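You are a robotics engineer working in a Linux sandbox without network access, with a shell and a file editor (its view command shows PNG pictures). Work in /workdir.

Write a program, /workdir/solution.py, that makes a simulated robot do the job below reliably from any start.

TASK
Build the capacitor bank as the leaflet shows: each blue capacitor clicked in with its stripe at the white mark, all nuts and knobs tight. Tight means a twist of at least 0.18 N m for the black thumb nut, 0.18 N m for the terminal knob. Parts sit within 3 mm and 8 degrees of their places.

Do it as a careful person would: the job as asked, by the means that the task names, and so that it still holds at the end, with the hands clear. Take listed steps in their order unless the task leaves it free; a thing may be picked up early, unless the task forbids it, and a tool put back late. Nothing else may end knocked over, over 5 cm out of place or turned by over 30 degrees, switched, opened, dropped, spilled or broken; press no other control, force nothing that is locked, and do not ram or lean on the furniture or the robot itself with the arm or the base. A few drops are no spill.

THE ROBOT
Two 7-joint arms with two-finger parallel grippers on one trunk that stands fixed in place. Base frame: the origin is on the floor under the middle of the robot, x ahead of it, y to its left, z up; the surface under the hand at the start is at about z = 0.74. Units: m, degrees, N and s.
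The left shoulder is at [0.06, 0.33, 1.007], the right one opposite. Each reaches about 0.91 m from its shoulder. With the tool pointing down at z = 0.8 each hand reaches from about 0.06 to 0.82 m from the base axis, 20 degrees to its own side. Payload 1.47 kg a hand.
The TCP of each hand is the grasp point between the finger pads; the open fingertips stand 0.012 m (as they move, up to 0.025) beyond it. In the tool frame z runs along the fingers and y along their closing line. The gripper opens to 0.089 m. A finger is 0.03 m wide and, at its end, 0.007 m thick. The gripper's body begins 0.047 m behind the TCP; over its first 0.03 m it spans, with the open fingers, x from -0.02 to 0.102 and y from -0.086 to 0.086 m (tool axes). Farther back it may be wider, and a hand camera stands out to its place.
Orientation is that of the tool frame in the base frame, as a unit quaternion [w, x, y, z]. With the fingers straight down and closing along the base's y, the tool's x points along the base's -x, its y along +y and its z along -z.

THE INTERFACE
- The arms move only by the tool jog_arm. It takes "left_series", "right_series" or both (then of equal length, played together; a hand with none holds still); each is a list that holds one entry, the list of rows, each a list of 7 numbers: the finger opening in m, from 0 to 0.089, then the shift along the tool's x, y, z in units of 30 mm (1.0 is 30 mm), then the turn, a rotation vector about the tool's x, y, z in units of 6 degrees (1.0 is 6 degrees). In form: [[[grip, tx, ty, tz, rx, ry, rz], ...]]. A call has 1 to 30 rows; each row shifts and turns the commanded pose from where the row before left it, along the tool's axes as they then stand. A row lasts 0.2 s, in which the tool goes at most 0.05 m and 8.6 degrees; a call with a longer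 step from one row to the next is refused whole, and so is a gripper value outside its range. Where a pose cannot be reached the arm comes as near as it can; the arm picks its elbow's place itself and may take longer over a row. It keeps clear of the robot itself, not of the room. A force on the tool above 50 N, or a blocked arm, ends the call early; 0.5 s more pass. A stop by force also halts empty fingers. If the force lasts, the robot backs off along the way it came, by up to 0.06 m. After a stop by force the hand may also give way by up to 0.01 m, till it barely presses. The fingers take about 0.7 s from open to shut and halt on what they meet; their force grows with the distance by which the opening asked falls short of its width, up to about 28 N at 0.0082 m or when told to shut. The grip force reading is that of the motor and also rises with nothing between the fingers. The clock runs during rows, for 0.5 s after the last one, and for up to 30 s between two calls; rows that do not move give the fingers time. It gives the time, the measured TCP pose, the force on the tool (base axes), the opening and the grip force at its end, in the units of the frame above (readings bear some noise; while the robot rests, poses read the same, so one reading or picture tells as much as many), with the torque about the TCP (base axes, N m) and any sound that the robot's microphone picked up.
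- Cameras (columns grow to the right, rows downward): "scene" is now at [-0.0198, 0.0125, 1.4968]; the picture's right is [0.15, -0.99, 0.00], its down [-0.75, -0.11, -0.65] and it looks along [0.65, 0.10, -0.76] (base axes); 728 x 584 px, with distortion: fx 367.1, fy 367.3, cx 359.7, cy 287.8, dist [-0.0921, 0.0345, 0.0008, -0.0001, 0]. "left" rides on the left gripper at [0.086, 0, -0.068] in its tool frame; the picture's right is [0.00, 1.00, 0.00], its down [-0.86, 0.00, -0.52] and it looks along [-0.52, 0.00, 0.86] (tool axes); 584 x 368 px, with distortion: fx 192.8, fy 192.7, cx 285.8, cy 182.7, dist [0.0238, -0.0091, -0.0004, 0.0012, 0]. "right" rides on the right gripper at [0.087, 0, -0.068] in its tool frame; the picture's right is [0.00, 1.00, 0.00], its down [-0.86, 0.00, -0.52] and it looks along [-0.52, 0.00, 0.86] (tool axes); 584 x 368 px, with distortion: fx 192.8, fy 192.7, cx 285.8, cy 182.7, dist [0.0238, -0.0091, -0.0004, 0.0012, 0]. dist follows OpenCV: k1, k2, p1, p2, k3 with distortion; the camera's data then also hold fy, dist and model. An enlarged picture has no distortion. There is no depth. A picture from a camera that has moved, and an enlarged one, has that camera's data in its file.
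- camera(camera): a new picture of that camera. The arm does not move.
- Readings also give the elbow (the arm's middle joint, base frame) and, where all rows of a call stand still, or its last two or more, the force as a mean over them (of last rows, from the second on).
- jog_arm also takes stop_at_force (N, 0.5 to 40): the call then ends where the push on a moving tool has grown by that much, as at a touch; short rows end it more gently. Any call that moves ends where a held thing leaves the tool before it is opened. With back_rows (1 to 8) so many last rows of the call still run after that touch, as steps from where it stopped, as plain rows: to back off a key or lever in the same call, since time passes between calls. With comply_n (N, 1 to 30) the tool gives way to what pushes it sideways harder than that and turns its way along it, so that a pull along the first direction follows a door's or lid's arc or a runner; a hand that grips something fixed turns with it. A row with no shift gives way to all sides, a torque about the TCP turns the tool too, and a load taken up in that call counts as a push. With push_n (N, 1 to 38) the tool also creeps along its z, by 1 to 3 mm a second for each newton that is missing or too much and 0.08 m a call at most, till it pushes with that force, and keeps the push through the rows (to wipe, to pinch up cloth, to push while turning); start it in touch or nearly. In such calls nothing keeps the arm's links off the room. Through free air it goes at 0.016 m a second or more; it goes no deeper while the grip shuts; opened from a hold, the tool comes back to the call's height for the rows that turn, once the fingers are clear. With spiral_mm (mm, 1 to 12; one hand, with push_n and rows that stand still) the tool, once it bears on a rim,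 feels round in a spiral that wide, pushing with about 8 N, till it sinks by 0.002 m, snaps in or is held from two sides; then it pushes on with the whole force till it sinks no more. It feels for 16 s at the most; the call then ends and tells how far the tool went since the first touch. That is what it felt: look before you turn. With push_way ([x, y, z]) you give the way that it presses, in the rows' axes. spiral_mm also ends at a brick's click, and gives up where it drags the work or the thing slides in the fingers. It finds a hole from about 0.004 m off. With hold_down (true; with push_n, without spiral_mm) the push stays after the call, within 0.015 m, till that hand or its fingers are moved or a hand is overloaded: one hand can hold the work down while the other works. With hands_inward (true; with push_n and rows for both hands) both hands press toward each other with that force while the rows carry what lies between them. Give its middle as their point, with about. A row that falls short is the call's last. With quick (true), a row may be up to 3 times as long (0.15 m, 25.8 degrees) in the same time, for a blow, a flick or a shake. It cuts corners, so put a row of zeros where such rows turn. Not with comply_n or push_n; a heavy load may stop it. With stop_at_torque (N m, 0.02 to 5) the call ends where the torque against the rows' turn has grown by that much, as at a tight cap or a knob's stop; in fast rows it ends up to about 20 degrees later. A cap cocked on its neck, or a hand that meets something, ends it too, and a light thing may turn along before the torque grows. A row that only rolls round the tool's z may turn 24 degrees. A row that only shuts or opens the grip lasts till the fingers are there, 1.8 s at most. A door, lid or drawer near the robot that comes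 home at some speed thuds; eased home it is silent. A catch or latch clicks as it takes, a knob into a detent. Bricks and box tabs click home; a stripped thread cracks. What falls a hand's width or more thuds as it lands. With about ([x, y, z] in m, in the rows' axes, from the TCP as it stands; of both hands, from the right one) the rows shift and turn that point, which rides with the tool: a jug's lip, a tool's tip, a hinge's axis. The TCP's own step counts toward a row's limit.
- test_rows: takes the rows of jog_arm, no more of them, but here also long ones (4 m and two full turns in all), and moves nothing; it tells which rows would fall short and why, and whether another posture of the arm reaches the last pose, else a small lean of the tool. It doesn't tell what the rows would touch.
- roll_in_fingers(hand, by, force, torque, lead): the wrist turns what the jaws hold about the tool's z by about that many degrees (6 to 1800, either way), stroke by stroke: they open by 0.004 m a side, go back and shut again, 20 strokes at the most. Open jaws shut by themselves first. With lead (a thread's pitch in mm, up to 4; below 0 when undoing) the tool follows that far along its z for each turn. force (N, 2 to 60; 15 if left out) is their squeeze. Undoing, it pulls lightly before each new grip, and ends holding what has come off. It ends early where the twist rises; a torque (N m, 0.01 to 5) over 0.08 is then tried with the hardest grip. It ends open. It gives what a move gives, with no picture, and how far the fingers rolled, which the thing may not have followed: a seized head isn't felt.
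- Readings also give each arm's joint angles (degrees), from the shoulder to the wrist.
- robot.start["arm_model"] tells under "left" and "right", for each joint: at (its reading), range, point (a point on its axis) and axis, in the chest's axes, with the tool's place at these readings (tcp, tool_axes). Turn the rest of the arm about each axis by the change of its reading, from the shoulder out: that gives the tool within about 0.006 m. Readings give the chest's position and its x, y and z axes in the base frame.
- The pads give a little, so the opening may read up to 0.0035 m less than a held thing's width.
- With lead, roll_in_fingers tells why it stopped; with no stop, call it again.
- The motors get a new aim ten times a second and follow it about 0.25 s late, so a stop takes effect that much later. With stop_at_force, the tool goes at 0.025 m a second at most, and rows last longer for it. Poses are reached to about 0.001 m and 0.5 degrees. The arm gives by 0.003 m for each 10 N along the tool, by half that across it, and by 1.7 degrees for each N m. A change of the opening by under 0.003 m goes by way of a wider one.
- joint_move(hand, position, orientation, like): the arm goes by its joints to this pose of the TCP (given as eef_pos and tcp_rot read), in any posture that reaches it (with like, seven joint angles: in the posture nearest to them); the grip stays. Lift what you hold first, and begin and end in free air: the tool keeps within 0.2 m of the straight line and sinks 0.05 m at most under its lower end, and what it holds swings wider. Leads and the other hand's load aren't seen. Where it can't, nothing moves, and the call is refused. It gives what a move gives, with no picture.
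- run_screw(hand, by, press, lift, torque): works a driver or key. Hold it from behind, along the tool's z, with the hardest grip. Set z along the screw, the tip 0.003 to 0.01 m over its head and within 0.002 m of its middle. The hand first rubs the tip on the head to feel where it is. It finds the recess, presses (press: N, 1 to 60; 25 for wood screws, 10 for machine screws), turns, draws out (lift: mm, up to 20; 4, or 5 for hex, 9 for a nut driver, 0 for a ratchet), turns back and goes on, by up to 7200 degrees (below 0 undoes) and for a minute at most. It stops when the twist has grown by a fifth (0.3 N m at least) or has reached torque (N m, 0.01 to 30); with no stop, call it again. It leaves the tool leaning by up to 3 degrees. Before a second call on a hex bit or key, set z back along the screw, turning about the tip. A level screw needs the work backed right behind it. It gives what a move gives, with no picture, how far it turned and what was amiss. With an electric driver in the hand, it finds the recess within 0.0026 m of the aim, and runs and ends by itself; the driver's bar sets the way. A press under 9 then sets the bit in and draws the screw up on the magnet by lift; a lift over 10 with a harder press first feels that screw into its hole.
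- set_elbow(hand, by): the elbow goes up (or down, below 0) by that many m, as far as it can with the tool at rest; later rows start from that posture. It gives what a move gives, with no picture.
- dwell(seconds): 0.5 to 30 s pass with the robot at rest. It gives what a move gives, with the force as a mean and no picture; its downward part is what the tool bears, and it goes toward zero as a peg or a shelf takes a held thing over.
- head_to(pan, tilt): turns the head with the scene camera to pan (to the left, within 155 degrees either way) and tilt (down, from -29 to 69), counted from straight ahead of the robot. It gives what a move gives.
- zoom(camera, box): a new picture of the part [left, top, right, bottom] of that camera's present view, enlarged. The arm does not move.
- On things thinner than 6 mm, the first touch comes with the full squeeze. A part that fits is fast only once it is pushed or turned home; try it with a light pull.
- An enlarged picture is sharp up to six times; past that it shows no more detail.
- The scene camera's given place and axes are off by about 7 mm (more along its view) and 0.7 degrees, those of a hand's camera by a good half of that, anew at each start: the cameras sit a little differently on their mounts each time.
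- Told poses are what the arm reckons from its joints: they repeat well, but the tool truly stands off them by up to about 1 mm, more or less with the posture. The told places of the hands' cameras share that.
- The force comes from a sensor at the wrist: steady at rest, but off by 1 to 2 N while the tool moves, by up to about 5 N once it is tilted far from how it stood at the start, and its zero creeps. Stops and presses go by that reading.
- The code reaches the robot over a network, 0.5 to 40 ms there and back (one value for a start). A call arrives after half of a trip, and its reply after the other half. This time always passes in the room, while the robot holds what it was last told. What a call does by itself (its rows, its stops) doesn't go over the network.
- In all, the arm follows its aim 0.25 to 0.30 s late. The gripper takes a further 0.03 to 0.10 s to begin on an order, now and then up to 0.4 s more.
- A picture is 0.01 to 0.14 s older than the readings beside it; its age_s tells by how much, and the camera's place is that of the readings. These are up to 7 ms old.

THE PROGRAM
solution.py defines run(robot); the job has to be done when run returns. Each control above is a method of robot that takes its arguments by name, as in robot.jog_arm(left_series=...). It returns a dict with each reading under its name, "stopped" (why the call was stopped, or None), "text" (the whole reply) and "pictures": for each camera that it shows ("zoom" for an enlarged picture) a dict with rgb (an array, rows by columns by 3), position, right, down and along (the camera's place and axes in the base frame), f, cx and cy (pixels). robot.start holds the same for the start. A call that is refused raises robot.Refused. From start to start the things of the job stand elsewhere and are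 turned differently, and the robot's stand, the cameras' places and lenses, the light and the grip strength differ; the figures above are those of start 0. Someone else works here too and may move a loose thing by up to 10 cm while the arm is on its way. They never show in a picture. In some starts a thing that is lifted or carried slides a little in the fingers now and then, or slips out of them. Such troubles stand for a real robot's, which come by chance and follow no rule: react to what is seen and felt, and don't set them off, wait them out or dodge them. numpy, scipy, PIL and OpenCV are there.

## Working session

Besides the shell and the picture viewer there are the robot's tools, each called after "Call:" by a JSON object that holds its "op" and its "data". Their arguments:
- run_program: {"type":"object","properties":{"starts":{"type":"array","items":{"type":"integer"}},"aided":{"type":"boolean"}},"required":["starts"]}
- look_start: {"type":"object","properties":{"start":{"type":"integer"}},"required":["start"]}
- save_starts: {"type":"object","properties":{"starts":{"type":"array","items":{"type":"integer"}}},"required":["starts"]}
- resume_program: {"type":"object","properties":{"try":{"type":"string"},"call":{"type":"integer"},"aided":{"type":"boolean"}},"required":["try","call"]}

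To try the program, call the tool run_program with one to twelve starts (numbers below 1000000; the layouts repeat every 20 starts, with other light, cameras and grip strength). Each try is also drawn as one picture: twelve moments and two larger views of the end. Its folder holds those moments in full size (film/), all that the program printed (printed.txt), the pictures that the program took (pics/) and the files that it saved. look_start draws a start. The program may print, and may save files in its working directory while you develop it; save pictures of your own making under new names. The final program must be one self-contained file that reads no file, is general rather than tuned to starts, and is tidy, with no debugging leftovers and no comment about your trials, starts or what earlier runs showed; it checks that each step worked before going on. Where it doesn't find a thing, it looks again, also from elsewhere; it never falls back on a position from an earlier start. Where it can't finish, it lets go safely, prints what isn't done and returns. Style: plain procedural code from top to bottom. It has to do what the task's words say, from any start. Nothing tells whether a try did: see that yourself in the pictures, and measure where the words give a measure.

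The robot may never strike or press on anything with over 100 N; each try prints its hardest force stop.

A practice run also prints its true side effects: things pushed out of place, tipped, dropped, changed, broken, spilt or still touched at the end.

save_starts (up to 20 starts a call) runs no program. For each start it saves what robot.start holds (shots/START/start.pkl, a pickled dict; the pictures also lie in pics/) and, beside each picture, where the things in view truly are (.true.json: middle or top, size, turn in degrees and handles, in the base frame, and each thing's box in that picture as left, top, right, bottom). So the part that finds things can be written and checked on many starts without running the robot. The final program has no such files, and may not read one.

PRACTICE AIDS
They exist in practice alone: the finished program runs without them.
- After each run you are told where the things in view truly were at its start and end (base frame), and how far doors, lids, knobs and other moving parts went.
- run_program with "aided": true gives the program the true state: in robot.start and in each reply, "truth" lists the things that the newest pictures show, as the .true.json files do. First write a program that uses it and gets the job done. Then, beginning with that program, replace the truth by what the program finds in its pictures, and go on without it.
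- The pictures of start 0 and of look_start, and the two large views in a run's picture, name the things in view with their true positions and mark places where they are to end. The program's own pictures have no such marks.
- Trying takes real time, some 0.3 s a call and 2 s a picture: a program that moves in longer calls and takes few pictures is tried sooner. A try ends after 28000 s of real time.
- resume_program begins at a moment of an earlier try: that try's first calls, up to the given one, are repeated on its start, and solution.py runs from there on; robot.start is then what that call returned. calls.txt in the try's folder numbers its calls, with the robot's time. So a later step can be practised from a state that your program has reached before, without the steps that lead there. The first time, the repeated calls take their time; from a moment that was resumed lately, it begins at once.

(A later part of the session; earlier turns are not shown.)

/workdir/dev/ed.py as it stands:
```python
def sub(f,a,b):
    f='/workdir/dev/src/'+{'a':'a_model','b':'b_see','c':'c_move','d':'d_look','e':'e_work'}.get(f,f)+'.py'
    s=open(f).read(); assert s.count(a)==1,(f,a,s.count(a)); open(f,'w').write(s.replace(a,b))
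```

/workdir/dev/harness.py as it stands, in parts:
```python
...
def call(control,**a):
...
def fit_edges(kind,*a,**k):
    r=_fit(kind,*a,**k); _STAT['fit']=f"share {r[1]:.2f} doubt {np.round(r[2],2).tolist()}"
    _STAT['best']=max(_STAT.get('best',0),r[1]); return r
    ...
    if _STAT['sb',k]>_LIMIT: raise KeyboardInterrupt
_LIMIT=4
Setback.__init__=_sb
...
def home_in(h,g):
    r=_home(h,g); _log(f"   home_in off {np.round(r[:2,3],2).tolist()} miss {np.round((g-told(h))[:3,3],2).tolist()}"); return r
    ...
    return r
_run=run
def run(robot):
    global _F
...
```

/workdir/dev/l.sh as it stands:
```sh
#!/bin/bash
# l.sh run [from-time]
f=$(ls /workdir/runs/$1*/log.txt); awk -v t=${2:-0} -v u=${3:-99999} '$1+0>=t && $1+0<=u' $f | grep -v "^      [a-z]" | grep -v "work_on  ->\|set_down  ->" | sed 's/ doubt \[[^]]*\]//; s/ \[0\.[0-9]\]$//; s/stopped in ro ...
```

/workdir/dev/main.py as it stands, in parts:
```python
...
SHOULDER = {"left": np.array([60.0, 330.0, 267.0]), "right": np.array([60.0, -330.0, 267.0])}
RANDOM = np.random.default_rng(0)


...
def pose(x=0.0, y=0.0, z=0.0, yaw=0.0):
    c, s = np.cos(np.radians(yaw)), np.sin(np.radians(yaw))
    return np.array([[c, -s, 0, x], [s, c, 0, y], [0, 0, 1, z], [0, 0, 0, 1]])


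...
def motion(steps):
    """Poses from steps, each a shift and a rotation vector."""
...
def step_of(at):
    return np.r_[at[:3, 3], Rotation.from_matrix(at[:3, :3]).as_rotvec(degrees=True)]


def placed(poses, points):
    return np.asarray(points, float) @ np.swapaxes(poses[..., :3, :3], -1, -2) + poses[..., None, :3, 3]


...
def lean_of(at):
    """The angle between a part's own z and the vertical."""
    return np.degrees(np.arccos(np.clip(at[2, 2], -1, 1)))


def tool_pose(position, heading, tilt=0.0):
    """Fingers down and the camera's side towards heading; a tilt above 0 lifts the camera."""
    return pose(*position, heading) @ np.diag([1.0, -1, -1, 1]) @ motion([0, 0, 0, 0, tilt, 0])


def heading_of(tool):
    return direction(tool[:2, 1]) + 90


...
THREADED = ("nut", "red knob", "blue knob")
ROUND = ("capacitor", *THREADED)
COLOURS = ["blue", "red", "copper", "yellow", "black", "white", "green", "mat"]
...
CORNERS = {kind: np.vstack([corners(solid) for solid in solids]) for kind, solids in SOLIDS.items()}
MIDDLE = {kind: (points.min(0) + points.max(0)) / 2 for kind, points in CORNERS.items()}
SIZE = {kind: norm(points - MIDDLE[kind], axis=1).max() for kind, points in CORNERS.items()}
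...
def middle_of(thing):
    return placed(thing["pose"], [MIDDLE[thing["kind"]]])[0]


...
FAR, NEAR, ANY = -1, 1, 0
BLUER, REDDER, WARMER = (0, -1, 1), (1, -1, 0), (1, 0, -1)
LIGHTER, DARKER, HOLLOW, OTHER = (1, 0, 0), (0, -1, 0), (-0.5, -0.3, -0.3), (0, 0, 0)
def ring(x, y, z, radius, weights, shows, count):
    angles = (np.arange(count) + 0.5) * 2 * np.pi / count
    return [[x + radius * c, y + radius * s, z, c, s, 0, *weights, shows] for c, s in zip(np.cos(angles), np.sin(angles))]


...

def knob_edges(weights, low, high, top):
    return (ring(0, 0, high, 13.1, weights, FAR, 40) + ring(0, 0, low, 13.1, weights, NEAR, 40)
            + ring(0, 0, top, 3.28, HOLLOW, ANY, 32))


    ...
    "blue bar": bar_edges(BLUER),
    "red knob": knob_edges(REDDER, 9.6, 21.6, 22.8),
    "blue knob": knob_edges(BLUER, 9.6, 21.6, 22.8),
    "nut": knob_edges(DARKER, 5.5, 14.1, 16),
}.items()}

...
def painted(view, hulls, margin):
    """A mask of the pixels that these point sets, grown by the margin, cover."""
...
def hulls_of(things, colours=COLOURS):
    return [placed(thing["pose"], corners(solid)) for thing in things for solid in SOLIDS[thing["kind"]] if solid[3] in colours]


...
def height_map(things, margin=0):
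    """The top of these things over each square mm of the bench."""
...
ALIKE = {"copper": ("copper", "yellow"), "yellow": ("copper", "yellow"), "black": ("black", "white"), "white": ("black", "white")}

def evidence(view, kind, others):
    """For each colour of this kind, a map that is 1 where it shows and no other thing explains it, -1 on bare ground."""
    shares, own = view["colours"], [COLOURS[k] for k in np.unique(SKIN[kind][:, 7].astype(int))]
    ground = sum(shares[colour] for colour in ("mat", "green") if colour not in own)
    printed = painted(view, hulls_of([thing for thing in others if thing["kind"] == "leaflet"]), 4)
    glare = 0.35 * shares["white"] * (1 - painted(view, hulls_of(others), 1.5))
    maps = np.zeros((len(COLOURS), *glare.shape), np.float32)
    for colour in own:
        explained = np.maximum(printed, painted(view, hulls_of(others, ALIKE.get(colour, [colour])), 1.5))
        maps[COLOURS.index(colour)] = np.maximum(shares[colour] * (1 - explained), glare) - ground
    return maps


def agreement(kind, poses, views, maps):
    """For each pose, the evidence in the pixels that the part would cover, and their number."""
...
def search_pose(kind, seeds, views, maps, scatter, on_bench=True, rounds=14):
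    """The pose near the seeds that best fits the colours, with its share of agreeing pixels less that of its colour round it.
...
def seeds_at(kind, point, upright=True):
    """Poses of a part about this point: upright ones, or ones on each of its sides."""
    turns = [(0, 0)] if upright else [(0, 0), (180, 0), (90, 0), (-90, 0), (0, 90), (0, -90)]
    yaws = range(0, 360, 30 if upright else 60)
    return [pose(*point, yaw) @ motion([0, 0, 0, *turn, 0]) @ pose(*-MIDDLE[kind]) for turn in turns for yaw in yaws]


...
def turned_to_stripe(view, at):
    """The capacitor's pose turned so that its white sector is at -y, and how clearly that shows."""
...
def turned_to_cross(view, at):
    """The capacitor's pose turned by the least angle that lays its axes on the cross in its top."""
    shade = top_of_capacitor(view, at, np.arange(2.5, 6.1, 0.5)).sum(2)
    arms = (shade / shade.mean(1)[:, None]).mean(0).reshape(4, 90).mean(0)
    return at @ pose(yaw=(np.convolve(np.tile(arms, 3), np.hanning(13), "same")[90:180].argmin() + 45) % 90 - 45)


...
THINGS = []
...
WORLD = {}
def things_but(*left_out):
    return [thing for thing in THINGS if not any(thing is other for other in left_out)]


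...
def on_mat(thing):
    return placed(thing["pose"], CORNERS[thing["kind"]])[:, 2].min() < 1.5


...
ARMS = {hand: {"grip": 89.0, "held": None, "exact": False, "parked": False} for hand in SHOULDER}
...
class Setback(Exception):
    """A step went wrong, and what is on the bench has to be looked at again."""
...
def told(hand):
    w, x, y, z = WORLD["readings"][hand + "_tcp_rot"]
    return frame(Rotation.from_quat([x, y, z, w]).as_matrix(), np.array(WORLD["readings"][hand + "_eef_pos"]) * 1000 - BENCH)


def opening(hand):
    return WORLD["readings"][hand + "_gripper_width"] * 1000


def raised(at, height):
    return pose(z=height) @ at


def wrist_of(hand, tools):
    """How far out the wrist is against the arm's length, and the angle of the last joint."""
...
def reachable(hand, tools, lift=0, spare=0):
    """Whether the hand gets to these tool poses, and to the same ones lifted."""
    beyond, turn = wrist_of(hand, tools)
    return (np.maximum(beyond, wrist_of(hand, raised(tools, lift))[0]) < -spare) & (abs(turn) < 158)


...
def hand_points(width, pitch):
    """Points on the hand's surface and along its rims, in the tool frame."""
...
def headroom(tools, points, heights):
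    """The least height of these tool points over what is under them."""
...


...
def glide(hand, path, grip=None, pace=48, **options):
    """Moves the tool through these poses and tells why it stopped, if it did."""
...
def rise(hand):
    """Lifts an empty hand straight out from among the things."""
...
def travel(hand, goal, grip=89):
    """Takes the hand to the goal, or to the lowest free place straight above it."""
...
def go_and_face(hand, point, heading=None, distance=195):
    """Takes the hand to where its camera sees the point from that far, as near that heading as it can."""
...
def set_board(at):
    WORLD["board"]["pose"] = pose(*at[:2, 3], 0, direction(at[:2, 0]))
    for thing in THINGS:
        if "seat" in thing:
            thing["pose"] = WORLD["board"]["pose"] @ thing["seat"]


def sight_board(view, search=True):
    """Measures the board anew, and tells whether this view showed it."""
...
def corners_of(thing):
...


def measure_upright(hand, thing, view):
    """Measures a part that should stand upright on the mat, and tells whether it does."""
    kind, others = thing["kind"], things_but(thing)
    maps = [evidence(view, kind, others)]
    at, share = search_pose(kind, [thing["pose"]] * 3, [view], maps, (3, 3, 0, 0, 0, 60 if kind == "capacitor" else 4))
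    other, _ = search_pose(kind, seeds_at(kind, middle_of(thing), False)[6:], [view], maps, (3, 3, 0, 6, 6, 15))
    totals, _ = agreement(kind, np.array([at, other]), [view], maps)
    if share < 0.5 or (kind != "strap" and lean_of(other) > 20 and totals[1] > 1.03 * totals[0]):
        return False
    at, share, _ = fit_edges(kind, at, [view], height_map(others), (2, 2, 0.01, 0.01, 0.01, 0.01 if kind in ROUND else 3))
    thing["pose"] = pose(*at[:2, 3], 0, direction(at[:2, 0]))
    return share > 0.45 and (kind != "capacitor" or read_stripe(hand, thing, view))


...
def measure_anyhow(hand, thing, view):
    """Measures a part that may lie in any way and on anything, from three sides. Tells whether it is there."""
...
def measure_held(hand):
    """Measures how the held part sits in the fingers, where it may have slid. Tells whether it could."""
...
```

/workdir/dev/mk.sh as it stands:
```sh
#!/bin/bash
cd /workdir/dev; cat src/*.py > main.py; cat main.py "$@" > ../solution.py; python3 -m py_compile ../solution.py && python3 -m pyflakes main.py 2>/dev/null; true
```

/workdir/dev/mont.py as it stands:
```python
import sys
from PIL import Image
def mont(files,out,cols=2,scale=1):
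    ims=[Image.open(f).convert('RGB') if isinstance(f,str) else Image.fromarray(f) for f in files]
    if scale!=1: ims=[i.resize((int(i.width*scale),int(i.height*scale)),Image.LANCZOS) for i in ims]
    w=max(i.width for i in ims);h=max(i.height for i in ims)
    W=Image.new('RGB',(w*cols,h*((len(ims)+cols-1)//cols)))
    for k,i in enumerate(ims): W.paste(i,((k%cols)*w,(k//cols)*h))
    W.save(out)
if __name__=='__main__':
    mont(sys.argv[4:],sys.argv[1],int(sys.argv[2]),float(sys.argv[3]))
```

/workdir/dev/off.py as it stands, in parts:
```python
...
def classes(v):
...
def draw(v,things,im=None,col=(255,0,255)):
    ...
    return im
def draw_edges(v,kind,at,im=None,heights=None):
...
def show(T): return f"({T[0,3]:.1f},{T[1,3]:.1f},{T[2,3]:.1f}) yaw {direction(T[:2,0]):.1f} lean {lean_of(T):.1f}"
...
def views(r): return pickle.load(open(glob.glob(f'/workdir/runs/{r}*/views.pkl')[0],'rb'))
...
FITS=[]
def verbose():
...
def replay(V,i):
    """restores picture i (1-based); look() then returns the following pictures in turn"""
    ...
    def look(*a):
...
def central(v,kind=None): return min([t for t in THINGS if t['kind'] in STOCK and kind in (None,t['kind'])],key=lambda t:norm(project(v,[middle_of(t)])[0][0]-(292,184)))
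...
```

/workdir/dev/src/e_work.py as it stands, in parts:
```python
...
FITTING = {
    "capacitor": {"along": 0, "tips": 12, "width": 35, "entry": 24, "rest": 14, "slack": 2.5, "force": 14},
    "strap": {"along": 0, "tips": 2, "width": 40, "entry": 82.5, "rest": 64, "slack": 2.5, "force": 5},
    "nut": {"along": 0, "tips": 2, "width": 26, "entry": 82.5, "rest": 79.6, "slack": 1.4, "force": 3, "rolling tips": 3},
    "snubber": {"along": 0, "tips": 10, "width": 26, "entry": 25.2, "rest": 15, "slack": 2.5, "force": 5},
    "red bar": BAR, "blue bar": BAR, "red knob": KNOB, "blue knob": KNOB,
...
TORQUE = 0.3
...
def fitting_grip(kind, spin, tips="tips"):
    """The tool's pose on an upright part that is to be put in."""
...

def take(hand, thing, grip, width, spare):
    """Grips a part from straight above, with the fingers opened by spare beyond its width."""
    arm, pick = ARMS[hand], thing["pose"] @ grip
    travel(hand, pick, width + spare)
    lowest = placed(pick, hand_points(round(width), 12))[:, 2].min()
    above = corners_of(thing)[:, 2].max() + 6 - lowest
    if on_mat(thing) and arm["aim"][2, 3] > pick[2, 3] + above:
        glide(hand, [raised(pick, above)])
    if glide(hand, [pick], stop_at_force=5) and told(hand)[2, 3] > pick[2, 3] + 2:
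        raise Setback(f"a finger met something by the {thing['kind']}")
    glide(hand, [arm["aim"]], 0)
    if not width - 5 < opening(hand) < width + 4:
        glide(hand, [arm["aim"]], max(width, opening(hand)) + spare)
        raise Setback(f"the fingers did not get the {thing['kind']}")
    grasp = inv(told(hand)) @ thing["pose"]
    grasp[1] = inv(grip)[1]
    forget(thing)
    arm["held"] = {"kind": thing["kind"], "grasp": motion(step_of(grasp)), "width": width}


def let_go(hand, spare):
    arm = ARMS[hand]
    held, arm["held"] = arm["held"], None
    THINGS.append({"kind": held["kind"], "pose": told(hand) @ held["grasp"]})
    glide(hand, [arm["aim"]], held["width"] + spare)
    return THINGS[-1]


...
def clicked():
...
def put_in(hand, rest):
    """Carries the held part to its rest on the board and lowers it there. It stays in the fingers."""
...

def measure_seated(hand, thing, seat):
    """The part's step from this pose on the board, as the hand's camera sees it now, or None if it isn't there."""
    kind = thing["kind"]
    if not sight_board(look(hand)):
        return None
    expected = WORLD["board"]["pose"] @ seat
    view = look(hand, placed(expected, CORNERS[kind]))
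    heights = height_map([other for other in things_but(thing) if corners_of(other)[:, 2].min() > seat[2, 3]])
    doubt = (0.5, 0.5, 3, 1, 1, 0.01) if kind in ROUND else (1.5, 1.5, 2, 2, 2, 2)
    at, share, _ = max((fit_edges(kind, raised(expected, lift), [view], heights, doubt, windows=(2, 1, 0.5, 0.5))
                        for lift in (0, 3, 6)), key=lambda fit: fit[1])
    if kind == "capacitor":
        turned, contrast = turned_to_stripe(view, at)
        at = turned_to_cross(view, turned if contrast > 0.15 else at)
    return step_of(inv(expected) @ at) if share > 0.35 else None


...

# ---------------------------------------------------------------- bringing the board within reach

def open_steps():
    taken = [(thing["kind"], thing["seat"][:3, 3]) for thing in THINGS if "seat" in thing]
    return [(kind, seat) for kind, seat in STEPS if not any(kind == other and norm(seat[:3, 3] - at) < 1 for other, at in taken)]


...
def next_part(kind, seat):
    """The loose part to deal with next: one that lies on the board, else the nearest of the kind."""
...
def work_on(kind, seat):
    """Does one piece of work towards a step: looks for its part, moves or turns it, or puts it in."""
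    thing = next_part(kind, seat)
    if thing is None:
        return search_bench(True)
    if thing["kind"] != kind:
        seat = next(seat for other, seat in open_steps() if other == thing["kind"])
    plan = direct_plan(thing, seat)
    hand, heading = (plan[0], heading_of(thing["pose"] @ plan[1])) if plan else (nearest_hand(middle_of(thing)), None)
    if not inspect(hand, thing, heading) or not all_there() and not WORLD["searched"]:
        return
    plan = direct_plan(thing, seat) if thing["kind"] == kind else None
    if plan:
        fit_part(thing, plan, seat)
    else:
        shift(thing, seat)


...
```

View /workdir/pics/a.png

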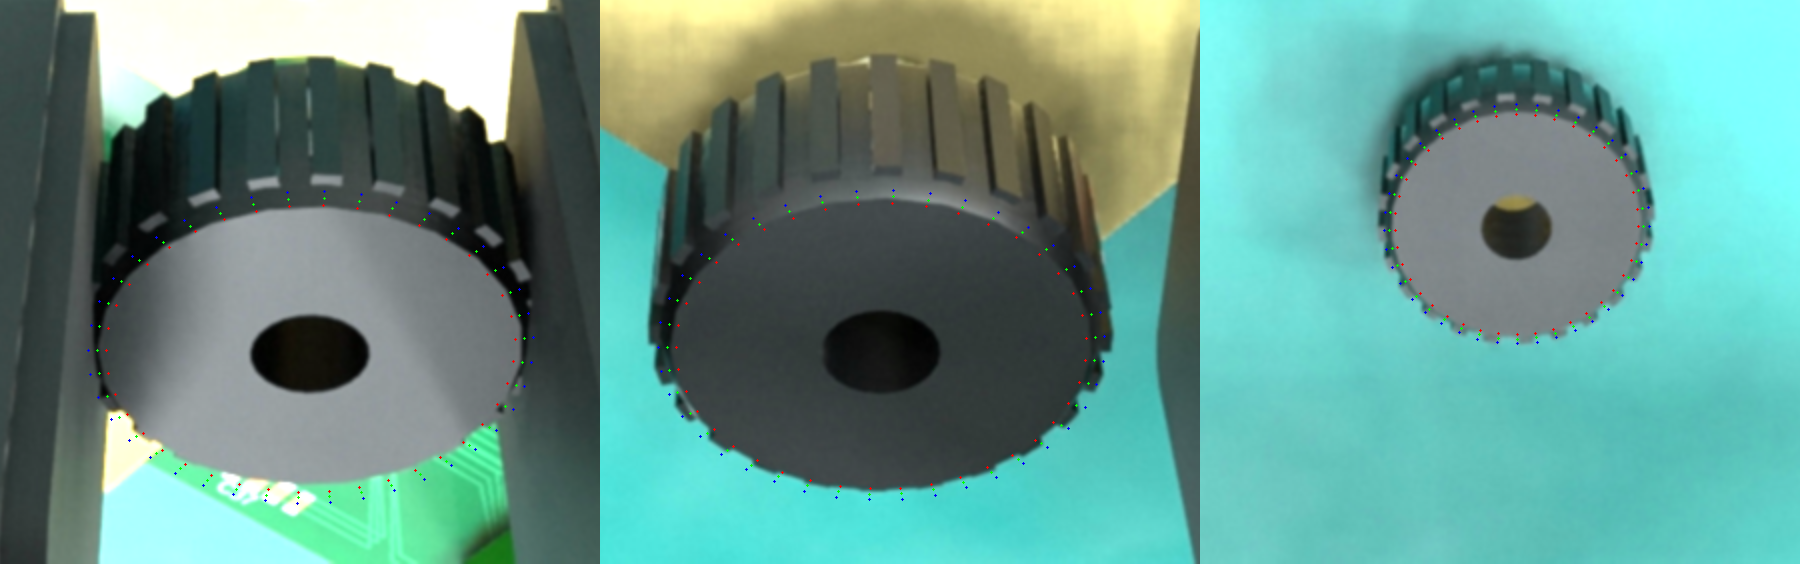

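```bash
cd /workdir/dev; python3 - <<'E'
from ed import sub
sub('a','''def knob_edges(weights, low, high, top):
    return (ring(0, 0, high, 13.1, weights, FAR, 40) + ring(0, 0, low, 13.1, weights, NEAR, 40)
            + ring(0, 0, top, 3.28, HOLLOW, ANY, 32))
''','''def knob_edges(weights):
    return (ring(0, 0, 21.6, 13.1, weights, FAR, 40) + ring(0, 0, 9.6, 13.1, weights, NEAR, 40)
            + ring(0, 0, 22.8, 3.28, HOLLOW, ANY, 32))
''')
sub('a','''    "red knob": knob_edges(REDDER, 9.6, 21.6, 22.8),
    "blue knob": knob_edges(BLUER, 9.6, 21.6, 22.8),
    "nut": knob_edges(DARKER, 5.5, 14.1, 16),
''','''    "red knob": knob_edges(REDDER),
    "blue knob": knob_edges(BLUER),
    "nut": ring(0, 0, 16, 11.8, OTHER, ANY, 40) + ring(0, 0, 5.5, 12.9, DARKER, NEAR, 24) + ring(0, 0, 16, 3.28, HOLLOW, ANY, 32),
''')
sub('b','''def evidence(view, kind, others):''','''def expected_colour(view, things, colours):
    """A mask of where these things should show one of these colours. Higher things hide lower ones."""
    mask = np.zeros(view["rgb"].shape[:2], np.float32)
    for thing in sorted(things, key=lambda thing: thing["pose"][2, 3] + CORNERS[thing["kind"]][:, 2].mean()):
        if "seat" in thing:
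            mask *= 1 - cv2.erode(painted(view, hulls_of([thing]), 0), np.ones((5, 5)))
        mask = np.maximum(mask, painted(view, hulls_of([thing], COLOURS if thing["kind"] == "leaflet" else colours), 1.5))
    return mask


def evidence(view, kind, others):''')
sub('b','''    printed = painted(view, hulls_of([thing for thing in others if thing["kind"] == "leaflet"]), 4)
''','')
sub('b','''        explained = np.maximum(printed, painted(view, hulls_of(others, ALIKE.get(colour, [colour])), 1.5))
''','''        explained = expected_colour(view, others, ALIKE.get(colour, [colour]))
''')
sub('d','''    other, _ = search_pose(kind, seeds_at(kind, middle_of(thing), False)[6:], [view], maps, (3, 3, 0, 6, 6, 15))
    totals, _ = agreement(kind, np.array([at, other]), [view], maps)
    if share < 0.5 or (kind != "strap" and lean_of(other) > 20 and totals[1] > 1.03 * totals[0]):
        return False
    at, share, _ = fit_edges(kind, at, [view], height_map(others), (2, 2, 0.01, 0.01, 0.01, 0.01 if kind in ROUND else 3))
''','''    if share < 0.5 or (kind in THREADED and search_pose(kind, [at @ pose(*MIDDLE[kind] * 2) @ FLIP], [view], maps, (2, 2, 0, 0, 0, 0))[1] > share):
        return False
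    at, share, _ = fit_edges(kind, at, [view], height_map(others), (3, 3, 0.01, 0.01, 0.01, 0.01 if kind in ROUND else 3),
                             windows=(2 + SIZE[kind] / 20, 3, 2, 1, 0.6, 0.6))
''')
sub('a','''RANDOM = np.random.default_rng(0)
''','''FLIP = np.diag([1.0, -1, -1, 1])
RANDOM = np.random.default_rng(0)
''')
sub('a',"@ np.diag([1.0, -1, -1, 1]) @ motion","@ FLIP @ motion")
s=open('src/e_work.py').read()
a=s.index('def measure_seated'); b=s.index('# ---------------------------------------------------------------- bringing')
s=s[:a]+'''def measure_seated(hand, thing):
    """The part's step from its seat, as the hand's camera sees it now, or None if it isn't there."""
    kind, expected = thing["kind"], WORLD["board"]["pose"] @ thing["seat"]
    view = look(hand, np.vstack([placed(raised(expected, lift), CORNERS[kind]) for lift in (0, 6)]))
    heights = height_map([other for other in things_but(thing) if corners_of(other)[:, 2].min() > expected[2, 3]])
    doubt = (1, 1, 3, 1, 1, 0.01) if kind in ROUND else (1.5, 1.5, 2, 2, 2, 2)
    at, share, _ = max((fit_edges(kind, raised(expected, lift), [view], heights, doubt, windows=(3, 2, 1, 0.6, 0.6))
                        for lift in (0, 3, 6)), key=lambda fit: fit[1])
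    if kind == "capacitor":
        turned, contrast = turned_to_stripe(view, at)
        at = turned_to_cross(view, turned if contrast > 0.15 else at)
    return step_of(inv(expected) @ at) if share > 0.35 else None


def check_seated(hand, thing, heading=None):
    """Looks at a part on the board and returns its step from its seat. One that isn't there counts as loose again."""
    for turn in (0, 90, -90):
        go_and_face(hand, middle_of(thing), (heading_of(ARMS[hand]["aim"]) if heading is None else heading) + turn, 175)
        step = measure_seated(hand, thing) if sight_board(look(hand)) else None
        if step is not None and norm(step[:2]) < 2.5 and step[2] < 3 + 6 * (thing["kind"] in THREADED) and norm(step[3:]) < 6:
            return step
    del thing["seat"]
    raise Setback(f"the {thing['kind']} does not sit right")


def screw_down(hand, thing):
    """Rolls the nut or knob between the fingers down its stud until it is tight."""
    arm, kind = ARMS[hand], thing["kind"]
    for _ in range(5):
        stopped = call("roll_in_fingers", hand=hand, by=1800, lead=1, torque=TORQUE)["stopped"]
        arm["aim"], arm["exact"], arm["grip"] = told(hand), False, opening(hand)
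        step = None if stopped else measure_seated(hand, thing)
        if step is None:
            break
        home_in(hand, pose(*(thing["pose"] @ motion(step))[:3, 3]) @ fitting_grip(kind, heading_of(arm["aim"]), "rolling tips"))
    rise(hand)
    thing["done"] = check_seated(hand, thing)[2] < 3 and bool(stopped)


def screw_on(thing):
    """Goes back to a nut or knob that is on its stud but not tight."""
    kind, width = thing["kind"], FITTING[thing["kind"]]["width"]
    grips = np.array([fitting_grip(kind, heading, "rolling tips") for heading in range(0, 360, 20)])
    heights, at = height_map(things_but(thing), 1), pose(*thing["pose"][:3, 3])
    options = [(abs(wrist_of(hand, at @ grip)[1]) + 50 * ARMS[hand]["parked"], hand, grip) for hand in ARMS for grip in grips
               if reachable(hand, at @ grip, 50) and headroom(at @ grip, hand_points(width + 10, 4), heights) > 0]
    if not options:
        raise Setback(f"the {kind} is out of reach")
    _, hand, grip = min(options, key=lambda option: option[0])
    step = check_seated(hand, thing, heading_of(grip))
    reach_for(hand, thing, pose(*(thing["pose"] @ motion(step))[:3, 3]) @ grip, width, 10)
    screw_down(hand, thing)


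def fit_part(thing, plan, seat):
    """Takes a measured part, puts it in, and checks that it sits."""
    (hand, grip, rest), kind = plan, thing["kind"]
    take(hand, thing, grip, FITTING[kind]["width"], 14 if on_mat(thing) else 8)
    put_in(hand, rest)
    thing = let_go(hand, None if kind in THREADED else 8)
    thing["seat"] = raised(rest, seat[2, 3] - rest[2, 3])
    set_board(WORLD["board"]["pose"])
    if kind in THREADED:
        return screw_down(hand, thing)
    rise(hand)
    check_seated(hand, thing)
    if kind == "capacitor" and not clicked():
        del thing["seat"]
        raise Setback("the capacitor came out again")
    thing["done"] = True


'''+s[b:]
open('src/e_work.py','w').write(s)
sub('e','''def take(hand, thing, grip, width, spare):
    """Grips a part from straight above, with the fingers opened by spare beyond its width."""
    arm, pick = ARMS[hand], thing["pose"] @ grip
    travel(hand, pick, width + spare)
    lowest = placed(pick, hand_points(round(width), 12))[:, 2].min()
    above = corners_of(thing)[:, 2].max() + 6 - lowest
    if on_mat(thing) and arm["aim"][2, 3] > pick[2, 3] + above:
        glide(hand, [raised(pick, above)])
    if glide(hand, [pick], stop_at_force=5) and told(hand)[2, 3] > pick[2, 3] + 2:
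        raise Setback(f"a finger met something by the {thing['kind']}")
''','''def reach_for(hand, thing, pick, width, spare):
    """Comes straight down over a part, with the fingers opened by spare beyond its width."""
    travel(hand, pick, width + spare)
    lowest = placed(pick, hand_points(round(width), 12))[:, 2].min()
    above = corners_of(thing)[:, 2].max() + 6 - lowest
    if on_mat(thing) and ARMS[hand]["aim"][2, 3] > pick[2, 3] + above:
        glide(hand, [raised(pick, above)])
    if glide(hand, [pick], stop_at_force=5) and told(hand)[2, 3] > pick[2, 3] + 2:
        raise Setback(f"a finger met something by the {thing['kind']}")


def take(hand, thing, grip, width, spare):
    arm = ARMS[hand]
    reach_for(hand, thing, thing["pose"] @ grip, width, spare)
''')
sub('e','''    glide(hand, [arm["aim"]], held["width"] + spare)
    return THINGS[-1]''','''    if spare:
        glide(hand, [arm["aim"]], held["width"] + spare)
    return THINGS[-1]''')
sub('e','''for thing in THINGS if "seat" in thing]
    return [(kind, seat)''','''for thing in THINGS if thing.get("done")]
    return [(kind, seat)''')
sub('e','''    thing = next_part(kind, seat)
    if thing is None:''','''    for thing in THINGS:
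        if "seat" in thing and not thing.get("done") and thing["kind"] in THREADED:
            return screw_on(thing)
    thing = next_part(kind, seat)
    if thing is None:''')
E
sed -i 's/^_LIMIT=4/_LIMIT=3/' harness.py
python3 - <<'E'
s=open('/workdir/dev/harness.py').read()
s=s.replace("_run=run\n","""_work=work_on
def work_on(*a):
    k=len(open_steps()); _STAT['w',k]=_STAT.get(('w',k),0)+1
    if _STAT['w',k]>_LIMIT+3: raise KeyboardInterrupt
    return _work(*a)
_run=run
""")
open('/workdir/dev/harness.py','w').write(s)
E
cat > t5.py <<'E'
from off import *
V=views('022'); verbose(); ims=[]
for i in (48,56):
    v=replay(V,i); t=central(v); print(i,t['kind'],measure_upright('left',t,v))
v=replay(V,62); t=THINGS[-1]; t['seat']=pose(-92,27,74,150); print(measure_seated('right',t))
v=replay(V,64); t=central(v); M.look(); print(measure_anyhow('right',t,v),show(t['pose']))
E
python3 t5.py; ./mk.sh harness.py
```

```text
  search strap (347.8,-137.9,0.0) yaw -92.8 lean 0.0 0.94 [281.94]
  fit strap (347.8,-137.9,0.0) yaw -92.8 lean 0.0 -> (350.9,-133.2,0.0) yaw -93.4 lean 0.0 0.78
48 strap True
  search nut (612.4,-258.3,0.0) yaw 30.4 lean 0.0 0.86 [15.15]
  search nut (609.3,-261.1,16.0) yaw 30.4 lean 180.0 0.76 [13.04]
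  fit nut (612.4,-258.3,0.0) yaw 30.4 lean 0.0 -> (612.4,-259.6,-0.0) yaw 30.4 lean 0.0 0.68
56 nut True
  fit nut (568.2,33.3,74.0) yaw 53.7 lean 0.0 -> (569.1,33.3,72.9) yaw 53.7 lean 0.3 0.19
  fit nut (568.2,33.3,77.0) yaw 53.7 lean 0.0 -> (568.5,33.9,79.8) yaw 53.7 lean 0.3 0.23
  fit nut (568.2,33.3,80.0) yaw 53.7 lean 0.0 -> (568.8,35.2,79.8) yaw 53.7 lean 0.5 0.82
[ 1.91  0.65  5.76 -0.28  0.4   0.  ]
  search nut (568.8,33.2,78.2) yaw 129.2 lean 12.6 0.66 [23.76]
  search nut (569.6,37.7,78.8) yaw -66.3 lean 10.3 0.71 [38.49]
  search nut (569.5,37.3,78.8) yaw -65.8 lean 8.6 0.72 [38.89]
  fit nut (569.5,37.3,78.8) yaw -65.8 lean 8.6 -> (568.9,36.6,79.4) yaw -66.3 lean 3.1 0.40
True (569.5,37.3,78.8) yaw -65.8 lean 8.6
```

Call:
{"op": "run_program", "data": {"starts": [1], "aided": true}}

```text
start 1: the program ran to its end; ended at 1042 s after 363 calls; force stops 0; side effects: none; picture: runs/023_start1/film.png
truly, at the start (base frame, m): link board middle [0.533, -0.055, 0.781], turned -96.0 degrees; hold-down strap middle [0.351, -0.132, 0.745], turned -94.0 degrees; sleeved bus bar middle [0.39, 0.205, 0.757], turned -166.0 degrees; sleeved bus bar middle [0.347, -0.358, 0.757], turned 115.0 degrees; snubber capacitor middle [0.505, -0.305, 0.757], turned -73.0 degrees; link capacitor middle [0.557, 0.109, 0.765], turned -71.0 degrees; link capacitor middle [0.582, 0.245, 0.765], turned 176.0 degrees; link capacitor middle [0.732, 0.344, 0.765], turned 60.0 degrees; link capacitor middle [0.364, 0.14, 0.765], turned -5.0 degrees; link capacitor middle [0.488, 0.186, 0.765], turned 137.0 degrees; link capacitor middle [0.415, 0.347, 0.765], turned 154.0 degrees; black thumb nut middle [0.613, -0.26, 0.748], turned -163.0 degrees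; terminal knob middle [0.772, -0.317, 0.751], turned -161.0 degrees; black thumb nut middle [0.669, -0.372, 0.748], turned 48.0 degrees; terminal knob middle [0.439, -0.345, 0.751], turned -69.0 degrees; leaflet middle [0.824, -0.033, 0.873], turned -92.0 degrees
truly, at the end (base frame, m): link board middle [0.532, -0.054, 0.781], turned -97.0 degrees; hold-down strap middle [0.558, -0.058, 0.809], turned -97.0 degrees; sleeved bus bar middle [0.474, 0.026, 0.791], turned 83.0 degrees; sleeved bus bar middle [0.456, -0.118, 0.791], turned -97.0 degrees; snubber capacitor middle [0.465, -0.046, 0.772], turned -97.0 degrees; link capacitor middle [0.595, -0.01, 0.779], turned -97.0 degrees; link capacitor middle [0.534, -0.002, 0.779], turned -97.0 degrees; link capacitor middle [0.521, -0.105, 0.779], turned -97.0 degrees; link capacitor middle [0.582, -0.113, 0.779], turned -97.0 degrees; link capacitor middle [0.589, -0.061, 0.779], turned -97.0 degrees; link capacitor middle [0.527, -0.054, 0.779], turned -97.0 degrees; black thumb nut middle [0.569, 0.034, 0.822], turned -170.0 degrees; terminal knob middle [0.47, -0.003, 0.791], turned -133.0 degrees; black thumb nut middle [0.547, -0.149, 0.822], turned 58.0 degrees; terminal knob middle [0.459, -0.089, 0.791], turned -60.0 degrees
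The capacitor bank is built.
sim 1042.0 pics 104
```

```bash
cd /workdir/dev; ./l.sh 023 250 | grep -v "joint_move\|home_in\|sight_board view False\|jog F5.*w=[45]"
```

```text
  260.5 # 54 inspect right nut(612.9,-259.5,0|-87,0) 3.83 -> True  TRUTH d=[-0.1, 0.5, 0.0] dyaw=76.0 tilt=0 share 0.69
  265.1 # 54 take right nut(612.9,-259.5,0|-87,0) (0,0,26.9|100,180) 26 14 -> None w=25.5
  268.5 # 55 measure_held right -> True [0.2, -0.1, 26.7, 0.2, -0.4, 99.9]best 0.83 TRUTH d=[-0.7, -0.4, -0.1] dyaw=74.8 tilt=0
  268.5 # 56 sight_board view -> True (532.1,-54.1,0|-96.3,0)share 0.62
  271.2 # 56    jog F3 at (568.9,33.7,106.6|33.7,179.7) F=[0.2, -0.2, 0.5] w=25.5 touch
  271.2 # 56 put_in right (-92,27,79.6|30,0) -> None under 79.9
  334.4 # 56    roll_in_fingers {'by': 1800} at (569.3,33.3,103.4|-126.8,179.5) F=[0.7, 0.1, 0.0] w=39.2  {'fingers rolled': 1060, 'strokes': 7}
  334.4 # 57 measure_seated right nut(569,34.3,74|-66.3,0) -> [-0.32, 0.38, 3.67, -0.02, 0, 0.0] best 0.89
  395.2 # 57    roll_in_fingers {'by': 1800} at (570.2,33.6,103.8|-137.3,179.4) F=[0.6, 0.4, 0.3] w=38.5  {'fingers rolled': 910, 'strokes': 6}
  395.2 # 58 measure_seated right nut(569,34.3,74|-66.3,0) -> [-0.06, 0.38, 1.13, -0.05, -0.14, 0.0] best 0.76
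  429.6 # 58    roll_in_fingers {'by': 1800} at (569.7,33.5,103.4|54,179.4) F=[0.9, 0.6, 0.4] w=38.5 the twist at the wrist rose to the torque asked for {'fingers rolled': 206, 'strokes': 4}
  432.7 # 59 sight_board view -> True (532.6,-53.3,0|-96.4,0)share 0.58
  432.7 # 60 measure_seated right nut(569.7,35.1,74|-66.4,0) -> [0.34, -0.22, 0.31, -0.02, 0.24, 0.0] best 0.72
  432.7 # 60 > work_on nut (92,27,74|0,0)
  435.8 # 62 inspect right nut(668.6,-371.7,0|105.8,0) -13.60 -> True  TRUTH d=[-0.4, 0.3, 0.0] dyaw=57.8 tilt=0 share 0.72
  439.2 # 62    jog F5 at (668.5,-372,26.3|-14.1,179.8) F=[1.1, 0.4, 0.3] w=39.5 
  440.2 # 62 take right nut(668.6,-371.7,0|105.8,0) (0,0,26.9|-120,180) 26 14 -> None w=25.9
  442.6 # 63 measure_held right -> True [-0.1, 0.6, 25.9, -0, 0.1, -119.9]best 0.84 TRUTH d=[-0.2, 0.1, -0.5] dyaw=57.4 tilt=1
  442.6 # 64 sight_board view -> True (532.3,-53.3,0|-96.3,0)share 0.79
  445.3 # 64    jog F3 at (548.3,-148.9,105.9|23.9,179.9) F=[0.9, 0.2, 0.8] w=25.9 touch
  445.3 # 64 put_in right (92,27,79.6|-120,0) -> None under 80.0
  508.4 # 64    roll_in_fingers {'by': 1800} at (548.8,-149.5,102.8|-176.4,178.9) F=[0.5, 0.3, 0.3] w=38.5  {'fingers rolled': 1100, 'strokes': 7}
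  508.4 # 65 measure_seated right nut(549,-147.7,74|143.7,0) -> [-0.04, 0.63, 3.28, -0.14, 0.04, 0.0] best 0.74
  570.1 # 65    roll_in_fingers {'by': 1800} at (548.6,-149.8,102.6|-163.3,179.6) F=[0.9, 0.4, 0.9] w=38.8  {'fingers rolled': 890, 'strokes': 6}
  570.1 # 66 measure_seated right nut(549,-147.7,74|143.7,0) -> [-0.3, 0.75, 0.94, -0.25, 0.05, 0.0] best 0.75
  604.9 # 66    roll_in_fingers {'by': 1800} at (548,-149.6,102.3|-16.7,179.7) F=[1, 0.2, 0.7] w=38.5 the twist at the wrist rose to the torque asked for {'fingers rolled': 193, 'strokes': 4}
  608.3 # 67 sight_board view -> True (531.7,-54,0|-96.4,0)share 0.63
  608.3 # 68 measure_seated right nut(548.2,-148.5,74|143.6,0) -> [-0.16, 0.45, 0.73, -0.15, 0.21, -0.0] best 0.76
  608.3 # 68 > work_on red bar (-43,-67,34|180,0)
  610.9 # 70 inspect right red bar(417.7,212.3,0|-165.6,0) 13.13 -> True  TRUTH d=[-0.9, -0, 0.0] dyaw=0.4 tilt=0 share 0.71
  615.7 # 70    jog F5 at (364.4,198.7,26.4|14.5,179.7) F=[0.7, 0.3, 0.9] w=35.3 
  616.9 # 70 take right red bar(417.7,212.3,0|-165.6,0) (55,0,26.6|180,180) 21 14 -> None w=20.6
  620.8 # 71 measure_held right -> True [55, -0.2, 26.2, 0.4, 0.1, -179.8]best 0.58 TRUTH d=[-0.7, 0.5, 0.4] dyaw=-0.2 tilt=0
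  620.8 # 72 sight_board view -> True (531.9,-54.1,0|-96.4,0)share 0.54
  623.4 # 72    jog F5 at (476.7,50.7,59.9|-96,179.9) F=[1, -0.1, 1.1] w=20.6 touch
  623.4 # 72 put_in right (-43,-67,34|180,0) -> None under 33.9
  627.3 # 73 sight_board view -> True (532.1,-54.2,0|-96.7,0)share 0.54
  627.3 # 74 measure_seated right red bar(470.6,-3.6,34|83.3,0) -> [-0.78, -0.13, 2.4, -0.14, 0.74, 0.81] best 0.43
  627.3 # 74 > work_on blue bar (43,-67,34|0,0)
  631.1 # 76 inspect right blue bar(358.7,-384.3,0|114.7,0) -63.07 -> True  TRUTH d=[-0.6, 0.4, 0.0] dyaw=-0.3 tilt=0 share 0.70
  635.8 # 76    jog F5 at (335.6,-334.8,26.4|-65.3,180) F=[1.2, 0.3, 0.8] w=34.7 
  636.7 # 76 take right blue bar(358.7,-384.3,0|114.7,0) (55,0,26.6|180,180) 21 14 -> None w=20.6
  641.7 # 77 measure_held right -> True [55.6, -0.3, 27, -1.5, -0, 179.5]best 0.50 TRUTH d=[0.4, 0.1, 0.0] dyaw=0.6 tilt=0
  641.7 # 78 sight_board view -> True (531.9,-54,0|-96.6,0)share 0.64
  645.0 # 78    jog F5 at (453.5,-144.2,60.8|83.1,179.1) F=[1, 0.3, 0.0] w=20.6 touch
  645.0 # 78 put_in right (43,-67,34|0,0) -> None under 33.9
  648.9 # 79 sight_board view -> True (531.7,-54.1,0|-96.6,0)share 0.53
  648.9 # 80 measure_seated right blue bar(460.2,-89.1,34|-96.6,0) -> [-0.81, 0.17, 1.58, 0.21, 1.18, -0.09] best 0.50
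  648.9 # 80 > work_on snubber (0,-67,15|0,0)
  650.5 # 82 inspect right snubber(504.7,-304.6,0|107.5,0) 110.13 -> True  TRUTH d=[-0.3, 0.4, 0.0] dyaw=-179.5 tilt=0 share 0.79
  654.5 # 82    jog F5 at (504.2,-304.8,35.1|107.5,179.8) F=[1.1, 0.3, 0.7] w=39.5 
  655.4 # 82 take right snubber(504.7,-304.6,0|107.5,0) (0,0,34.9|0,180) 26 14 -> None w=25.9
  658.0 # 83 measure_held right -> True [0.1, 0.3, 34.7, 0.1, 0.2, -0.1]best 0.56 TRUTH d=[-0.1, 0.7, 0.7] dyaw=-179.4 tilt=0
  658.0 # 84 sight_board view -> True (532.2,-54.3,0|-96.5,0)share 0.66
  660.5 # 84    jog F5 at (466.2,-46.3,50|83.5,179.5) F=[1.1, 0.2, 0.9] w=25.9 touch
  660.5 # 84 put_in right (0,-67,15|180,0) -> None under 15.3
  664.5 # 85 sight_board view -> True (531.8,-54.1,0|-96.6,0)share 0.58
  664.5 # 86 measure_seated right snubber(465.3,-46.3,15|83.4,0) -> [0.52, -0.89, 0.97, 0.02, -0.54, 0.13] best 0.65
  664.5 # 86 > work_on red knob (-43,-67,39|0,0)
  667.6 # 88 inspect right red knob(771.7,-315.9,0|-35.5,0) None -> True  TRUTH d=[-0.3, 1.1, 0.4] dyaw=125.5 tilt=0 share 0.64
  667.6 # 88 > shift red knob(771.7,-315.9,0|-35.5,0) (-43,-67,39|0,0)
  667.6 # 88 arm_agrees right [(773.2,-319.3,89|-65.5,170),(773.2,-319.3,29|-65.5,170),(725,-325,89|-60,170),(725,-325,29|-60,170)] -> True 
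  678.3 # 88 take right red knob(771.7,-315.9,0|-35.5,0) (3.2,-1.8,29|-30,170) 26 16 -> None w=25.5
  678.3 # 88 > set_down right (725,-325,29|-60,170)
  681.7 # 88    jog F2.5 at (724.9,-324.9,28.9|-60.2,169.8) F=[1.3, 0.8, 0.8] w=25.5 touch
  684.6 # 88 shift  -> None 
  684.6 # 88 > work_on red knob (-43,-67,39|0,0)
  686.1 # 90 inspect right red knob(722.8,-320.5,0|-28.6,0) -50.23 -> True  TRUTH d=[-0.2, 1.5, 0.4] dyaw=127.4 tilt=0 share 0.69
  689.9 # 90    jog F5 at (722.8,-320.4,32.4|-48.8,179.9) F=[1.1, 0.8, 0.5] w=39.5 
  691.1 # 90 take right red knob(722.8,-320.5,0|-28.6,0) (0,0,32.4|-20,180) 26 14 -> None w=25.2
  695.0 # 91 measure_held right -> True [-1.1, 0.3, 31.6, -0.1, -0.6, -20.1]best 0.71 TRUTH d=[-1, -0.2, 0.1] dyaw=127.3 tilt=0
  695.0 # 92 sight_board view -> True (532.2,-54.5,0|-96.5,0)share 0.79
  697.8 # 92    jog F3 at (469.7,-4.7,77.4|3.2,179.4) F=[0.8, 0.6, 0.8] w=25.2 touch
  697.8 # 92 put_in right (-43,-67,45.8|120,0) -> None under 45.8
  759.5 # 92    roll_in_fingers {'by': 1800} at (469.9,-4.9,74.9|-157.4,179.4) F=[0.8, 0.6, 0.7] w=38.5  {'fingers rolled': 1060, 'strokes': 7}
  759.5 # 93 measure_seated right red knob(470.5,-4.2,39|23.5,0) -> [0.3, 0.38, 3.9, 0.06, -0.59, 0.0] best 0.86
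  821.2 # 93    roll_in_fingers {'by': 1800} at (470.9,-4.8,77.5|-157.9,179.1) F=[0.7, 0.2, 0.6] w=38.5  {'fingers rolled': 900, 'strokes': 6}
  821.2 # 94 measure_seated right red knob(470.5,-4.2,39|23.5,0) -> [0.11, 0.51, 1.35, -0.15, -0.47, 0.0] best 0.82
  856.1 # 94    roll_in_fingers {'by': 1800} at (470.1,-4.5,77.3|30.1,179.4) F=[0.8, 0.1, 0.8] w=38.5 the twist at the wrist rose to the torque asked for {'fingers rolled': 206, 'strokes': 4}
  859.8 # 95 sight_board view -> True (531.9,-54.2,0|-96.6,0)share 0.73
  859.8 # 96 measure_seated right red knob(470.3,-3.7,39|23.4,0) -> [-0.15, -0.18, 0.85, 0.01, 0.25, -0.0] best 0.69
  859.8 # 96 > work_on blue knob (43,-67,39|0,0)
  863.5 # 98 inspect right blue knob(438.5,-344.2,0|-45.7,0) -12.25 -> True  TRUTH d=[-0.5, 0.8, 0.4] dyaw=23.3 tilt=0 share 0.71
  867.4 # 98    jog F5 at (438,-343.6,32.7|-5.7,179.8) F=[1, 0.3, 0.8] w=39.2 
  868.6 # 98 take right blue knob(438.5,-344.2,0|-45.7,0) (0,0,32.4|40,180) 26 14 -> None w=25.9
  871.9 # 99 measure_held right -> True [-0.9, -1.3, 31.2, 0.1, -0.6, 40.0]best 0.67 TRUTH d=[-0.6, 0.5, 0.8] dyaw=23.1 tilt=0
  871.9 #100 sight_board view -> True (532,-53.8,0|-96.6,0)share 0.63
  874.7 #100    jog F3 at (459.4,-90.3,76.8|33.6,179.4) F=[0.9, -0.3, 1.4] w=25.9 touch
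  874.7 #100 put_in right (43,-67,45.8|90,0) -> None under 45.6
  936.7 #100    roll_in_fingers {'by': 1800} at (460.4,-89.3,75.3|-127.5,179.7) F=[1, 0.5, 0.4] w=38.8  {'fingers rolled': 1060, 'strokes': 7}
  936.7 #101 measure_seated right blue knob(460.5,-88.8,39|-6.6,0) -> [-0.57, 0.24, 4.03, 0.26, -0.29, 0.0] best 0.78
  997.8 #101    roll_in_fingers {'by': 1800} at (459.3,-88.5,80.1|-127.7,179.1) F=[0.7, 0.3, 0.3] w=38.8  {'fingers rolled': 900, 'strokes': 6}
  997.8 #102 measure_seated right blue knob(460.5,-88.8,39|-6.6,0) -> [-1.21, 0.52, 1.44, 0.14, -0.3, -0.0] best 0.85
 1032.7 #102    roll_in_fingers {'by': 1800} at (459.3,-88.6,77.3|41.9,179.2) F=[0.9, 0.5, 0.6] w=39.5 the twist at the wrist rose to the torque asked for {'fingers rolled': 206, 'strokes': 4}
 1035.7 #103 sight_board view -> True (530.9,-53.3,0|-96.8,0)share 0.68
 1035.7 #104 measure_seated right blue knob(459.2,-88,39|-6.8,0) -> [0.16, -0.13, 0.84, -0.07, 0.26, -0.0] best 0.69
 1042.0 #104 END
```

View /workdir/runs/023_start1/film.png

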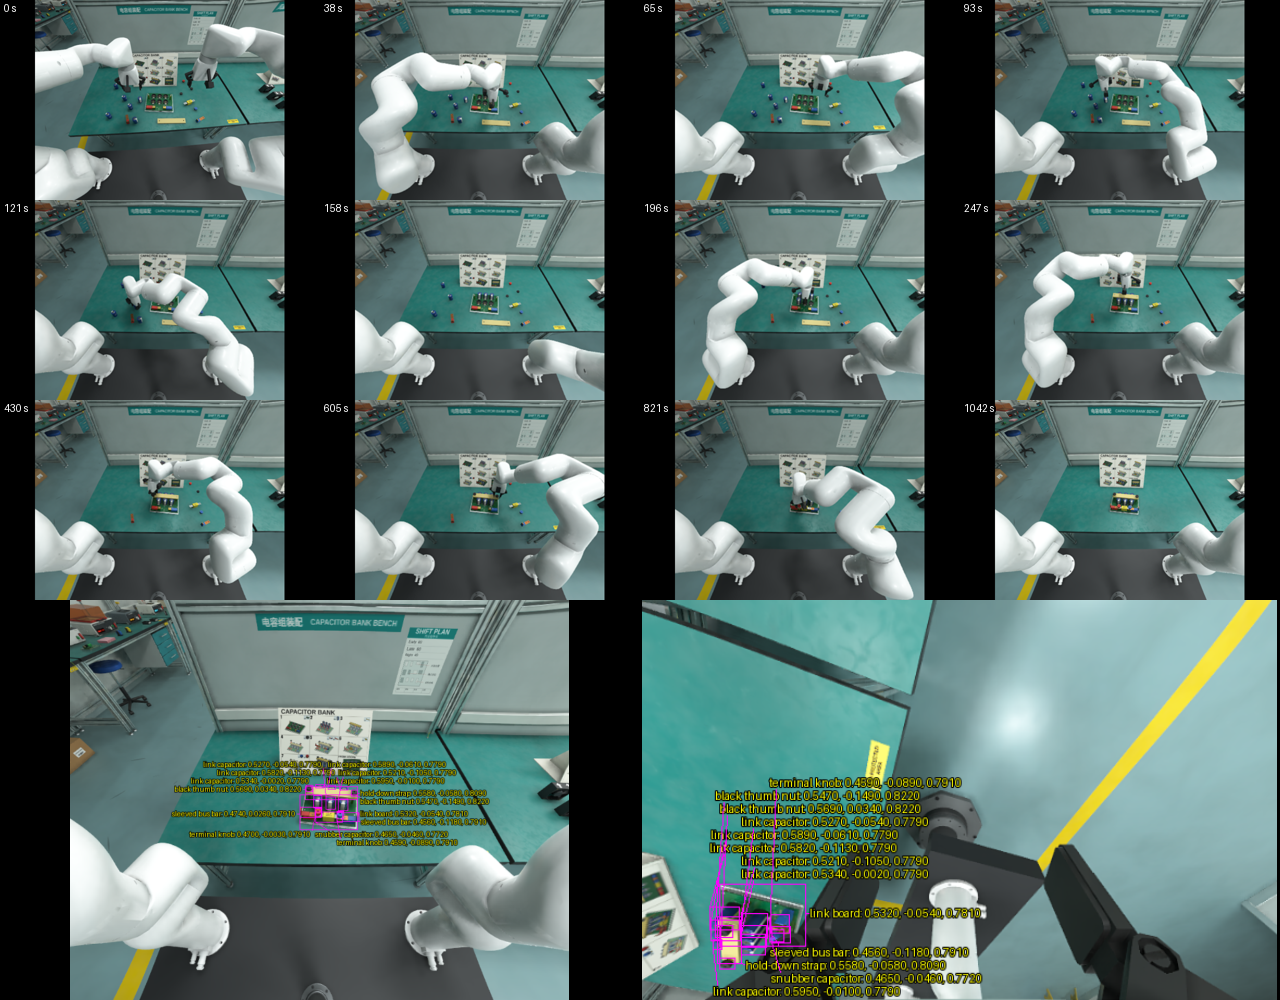

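```bash
cd /workdir/dev; cat > t6.py <<'E'
from off import *
# t6.py run i,j,..: redo the measurement of these pictures, show the best fit
V=views(sys.argv[1]); verbose(); ims=[]
import io,contextlib
for i in map(int,sys.argv[2].split(',')):
    e=V[i-1]; v=replay(V,i); FITS.clear()
    with contextlib.redirect_stdout(io.StringIO() if 'v' not in sys.argv else sys.stdout):
        if e['tag']=='measure_held': h=[h for h in ARMS if ARMS[h]['held']][0]; r=measure_held(h)
        elif e['tag']=='measure_seated': r=measure_seated('left',central(v))
        elif e['tag']=='inspect' and V[i-2]['tag']=='inspect': r=measure_upright('left',central(v),v)
        else: r=sight_board(v)
    if not FITS: print(i,'no fit'); ims.append(draw(v,[central(v)],classes(v))); continue
    k,at,vs,h,s=max(FITS,key=lambda f:f[4]); print(i,e['tag'],k,r,f'{s:.2f}',len(FITS)); ims.append(draw_edges(vs[0],k,at,None,h))
mont(ims,'/workdir/pics/a.png',3,1)
E
python3 t6.py 023 71,74,77,80,82,83,86,91,93
```

```text
71 measure_held red bar True 0.57 8
74 measure_seated red bar [-0.66 -0.18  2.11  0.13  0.73  0.91] 0.43 3
77 measure_held blue bar True 0.59 8
80 measure_seated blue bar [-0.17  0.21 -0.44  0.14  0.69 -0.1 ] 0.48 3
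82 inspect snubber True 0.80 1
83 measure_held snubber True 0.48 24
86 measure_seated snubber [ 0.16 -0.56  0.44  0.51 -0.33  0.41] 0.60 3
91 measure_held red knob True 0.68 8
93 measure_seated red knob [ 0.17  0.36  4.03  0.02 -0.63  0.  ] 0.86 3
```

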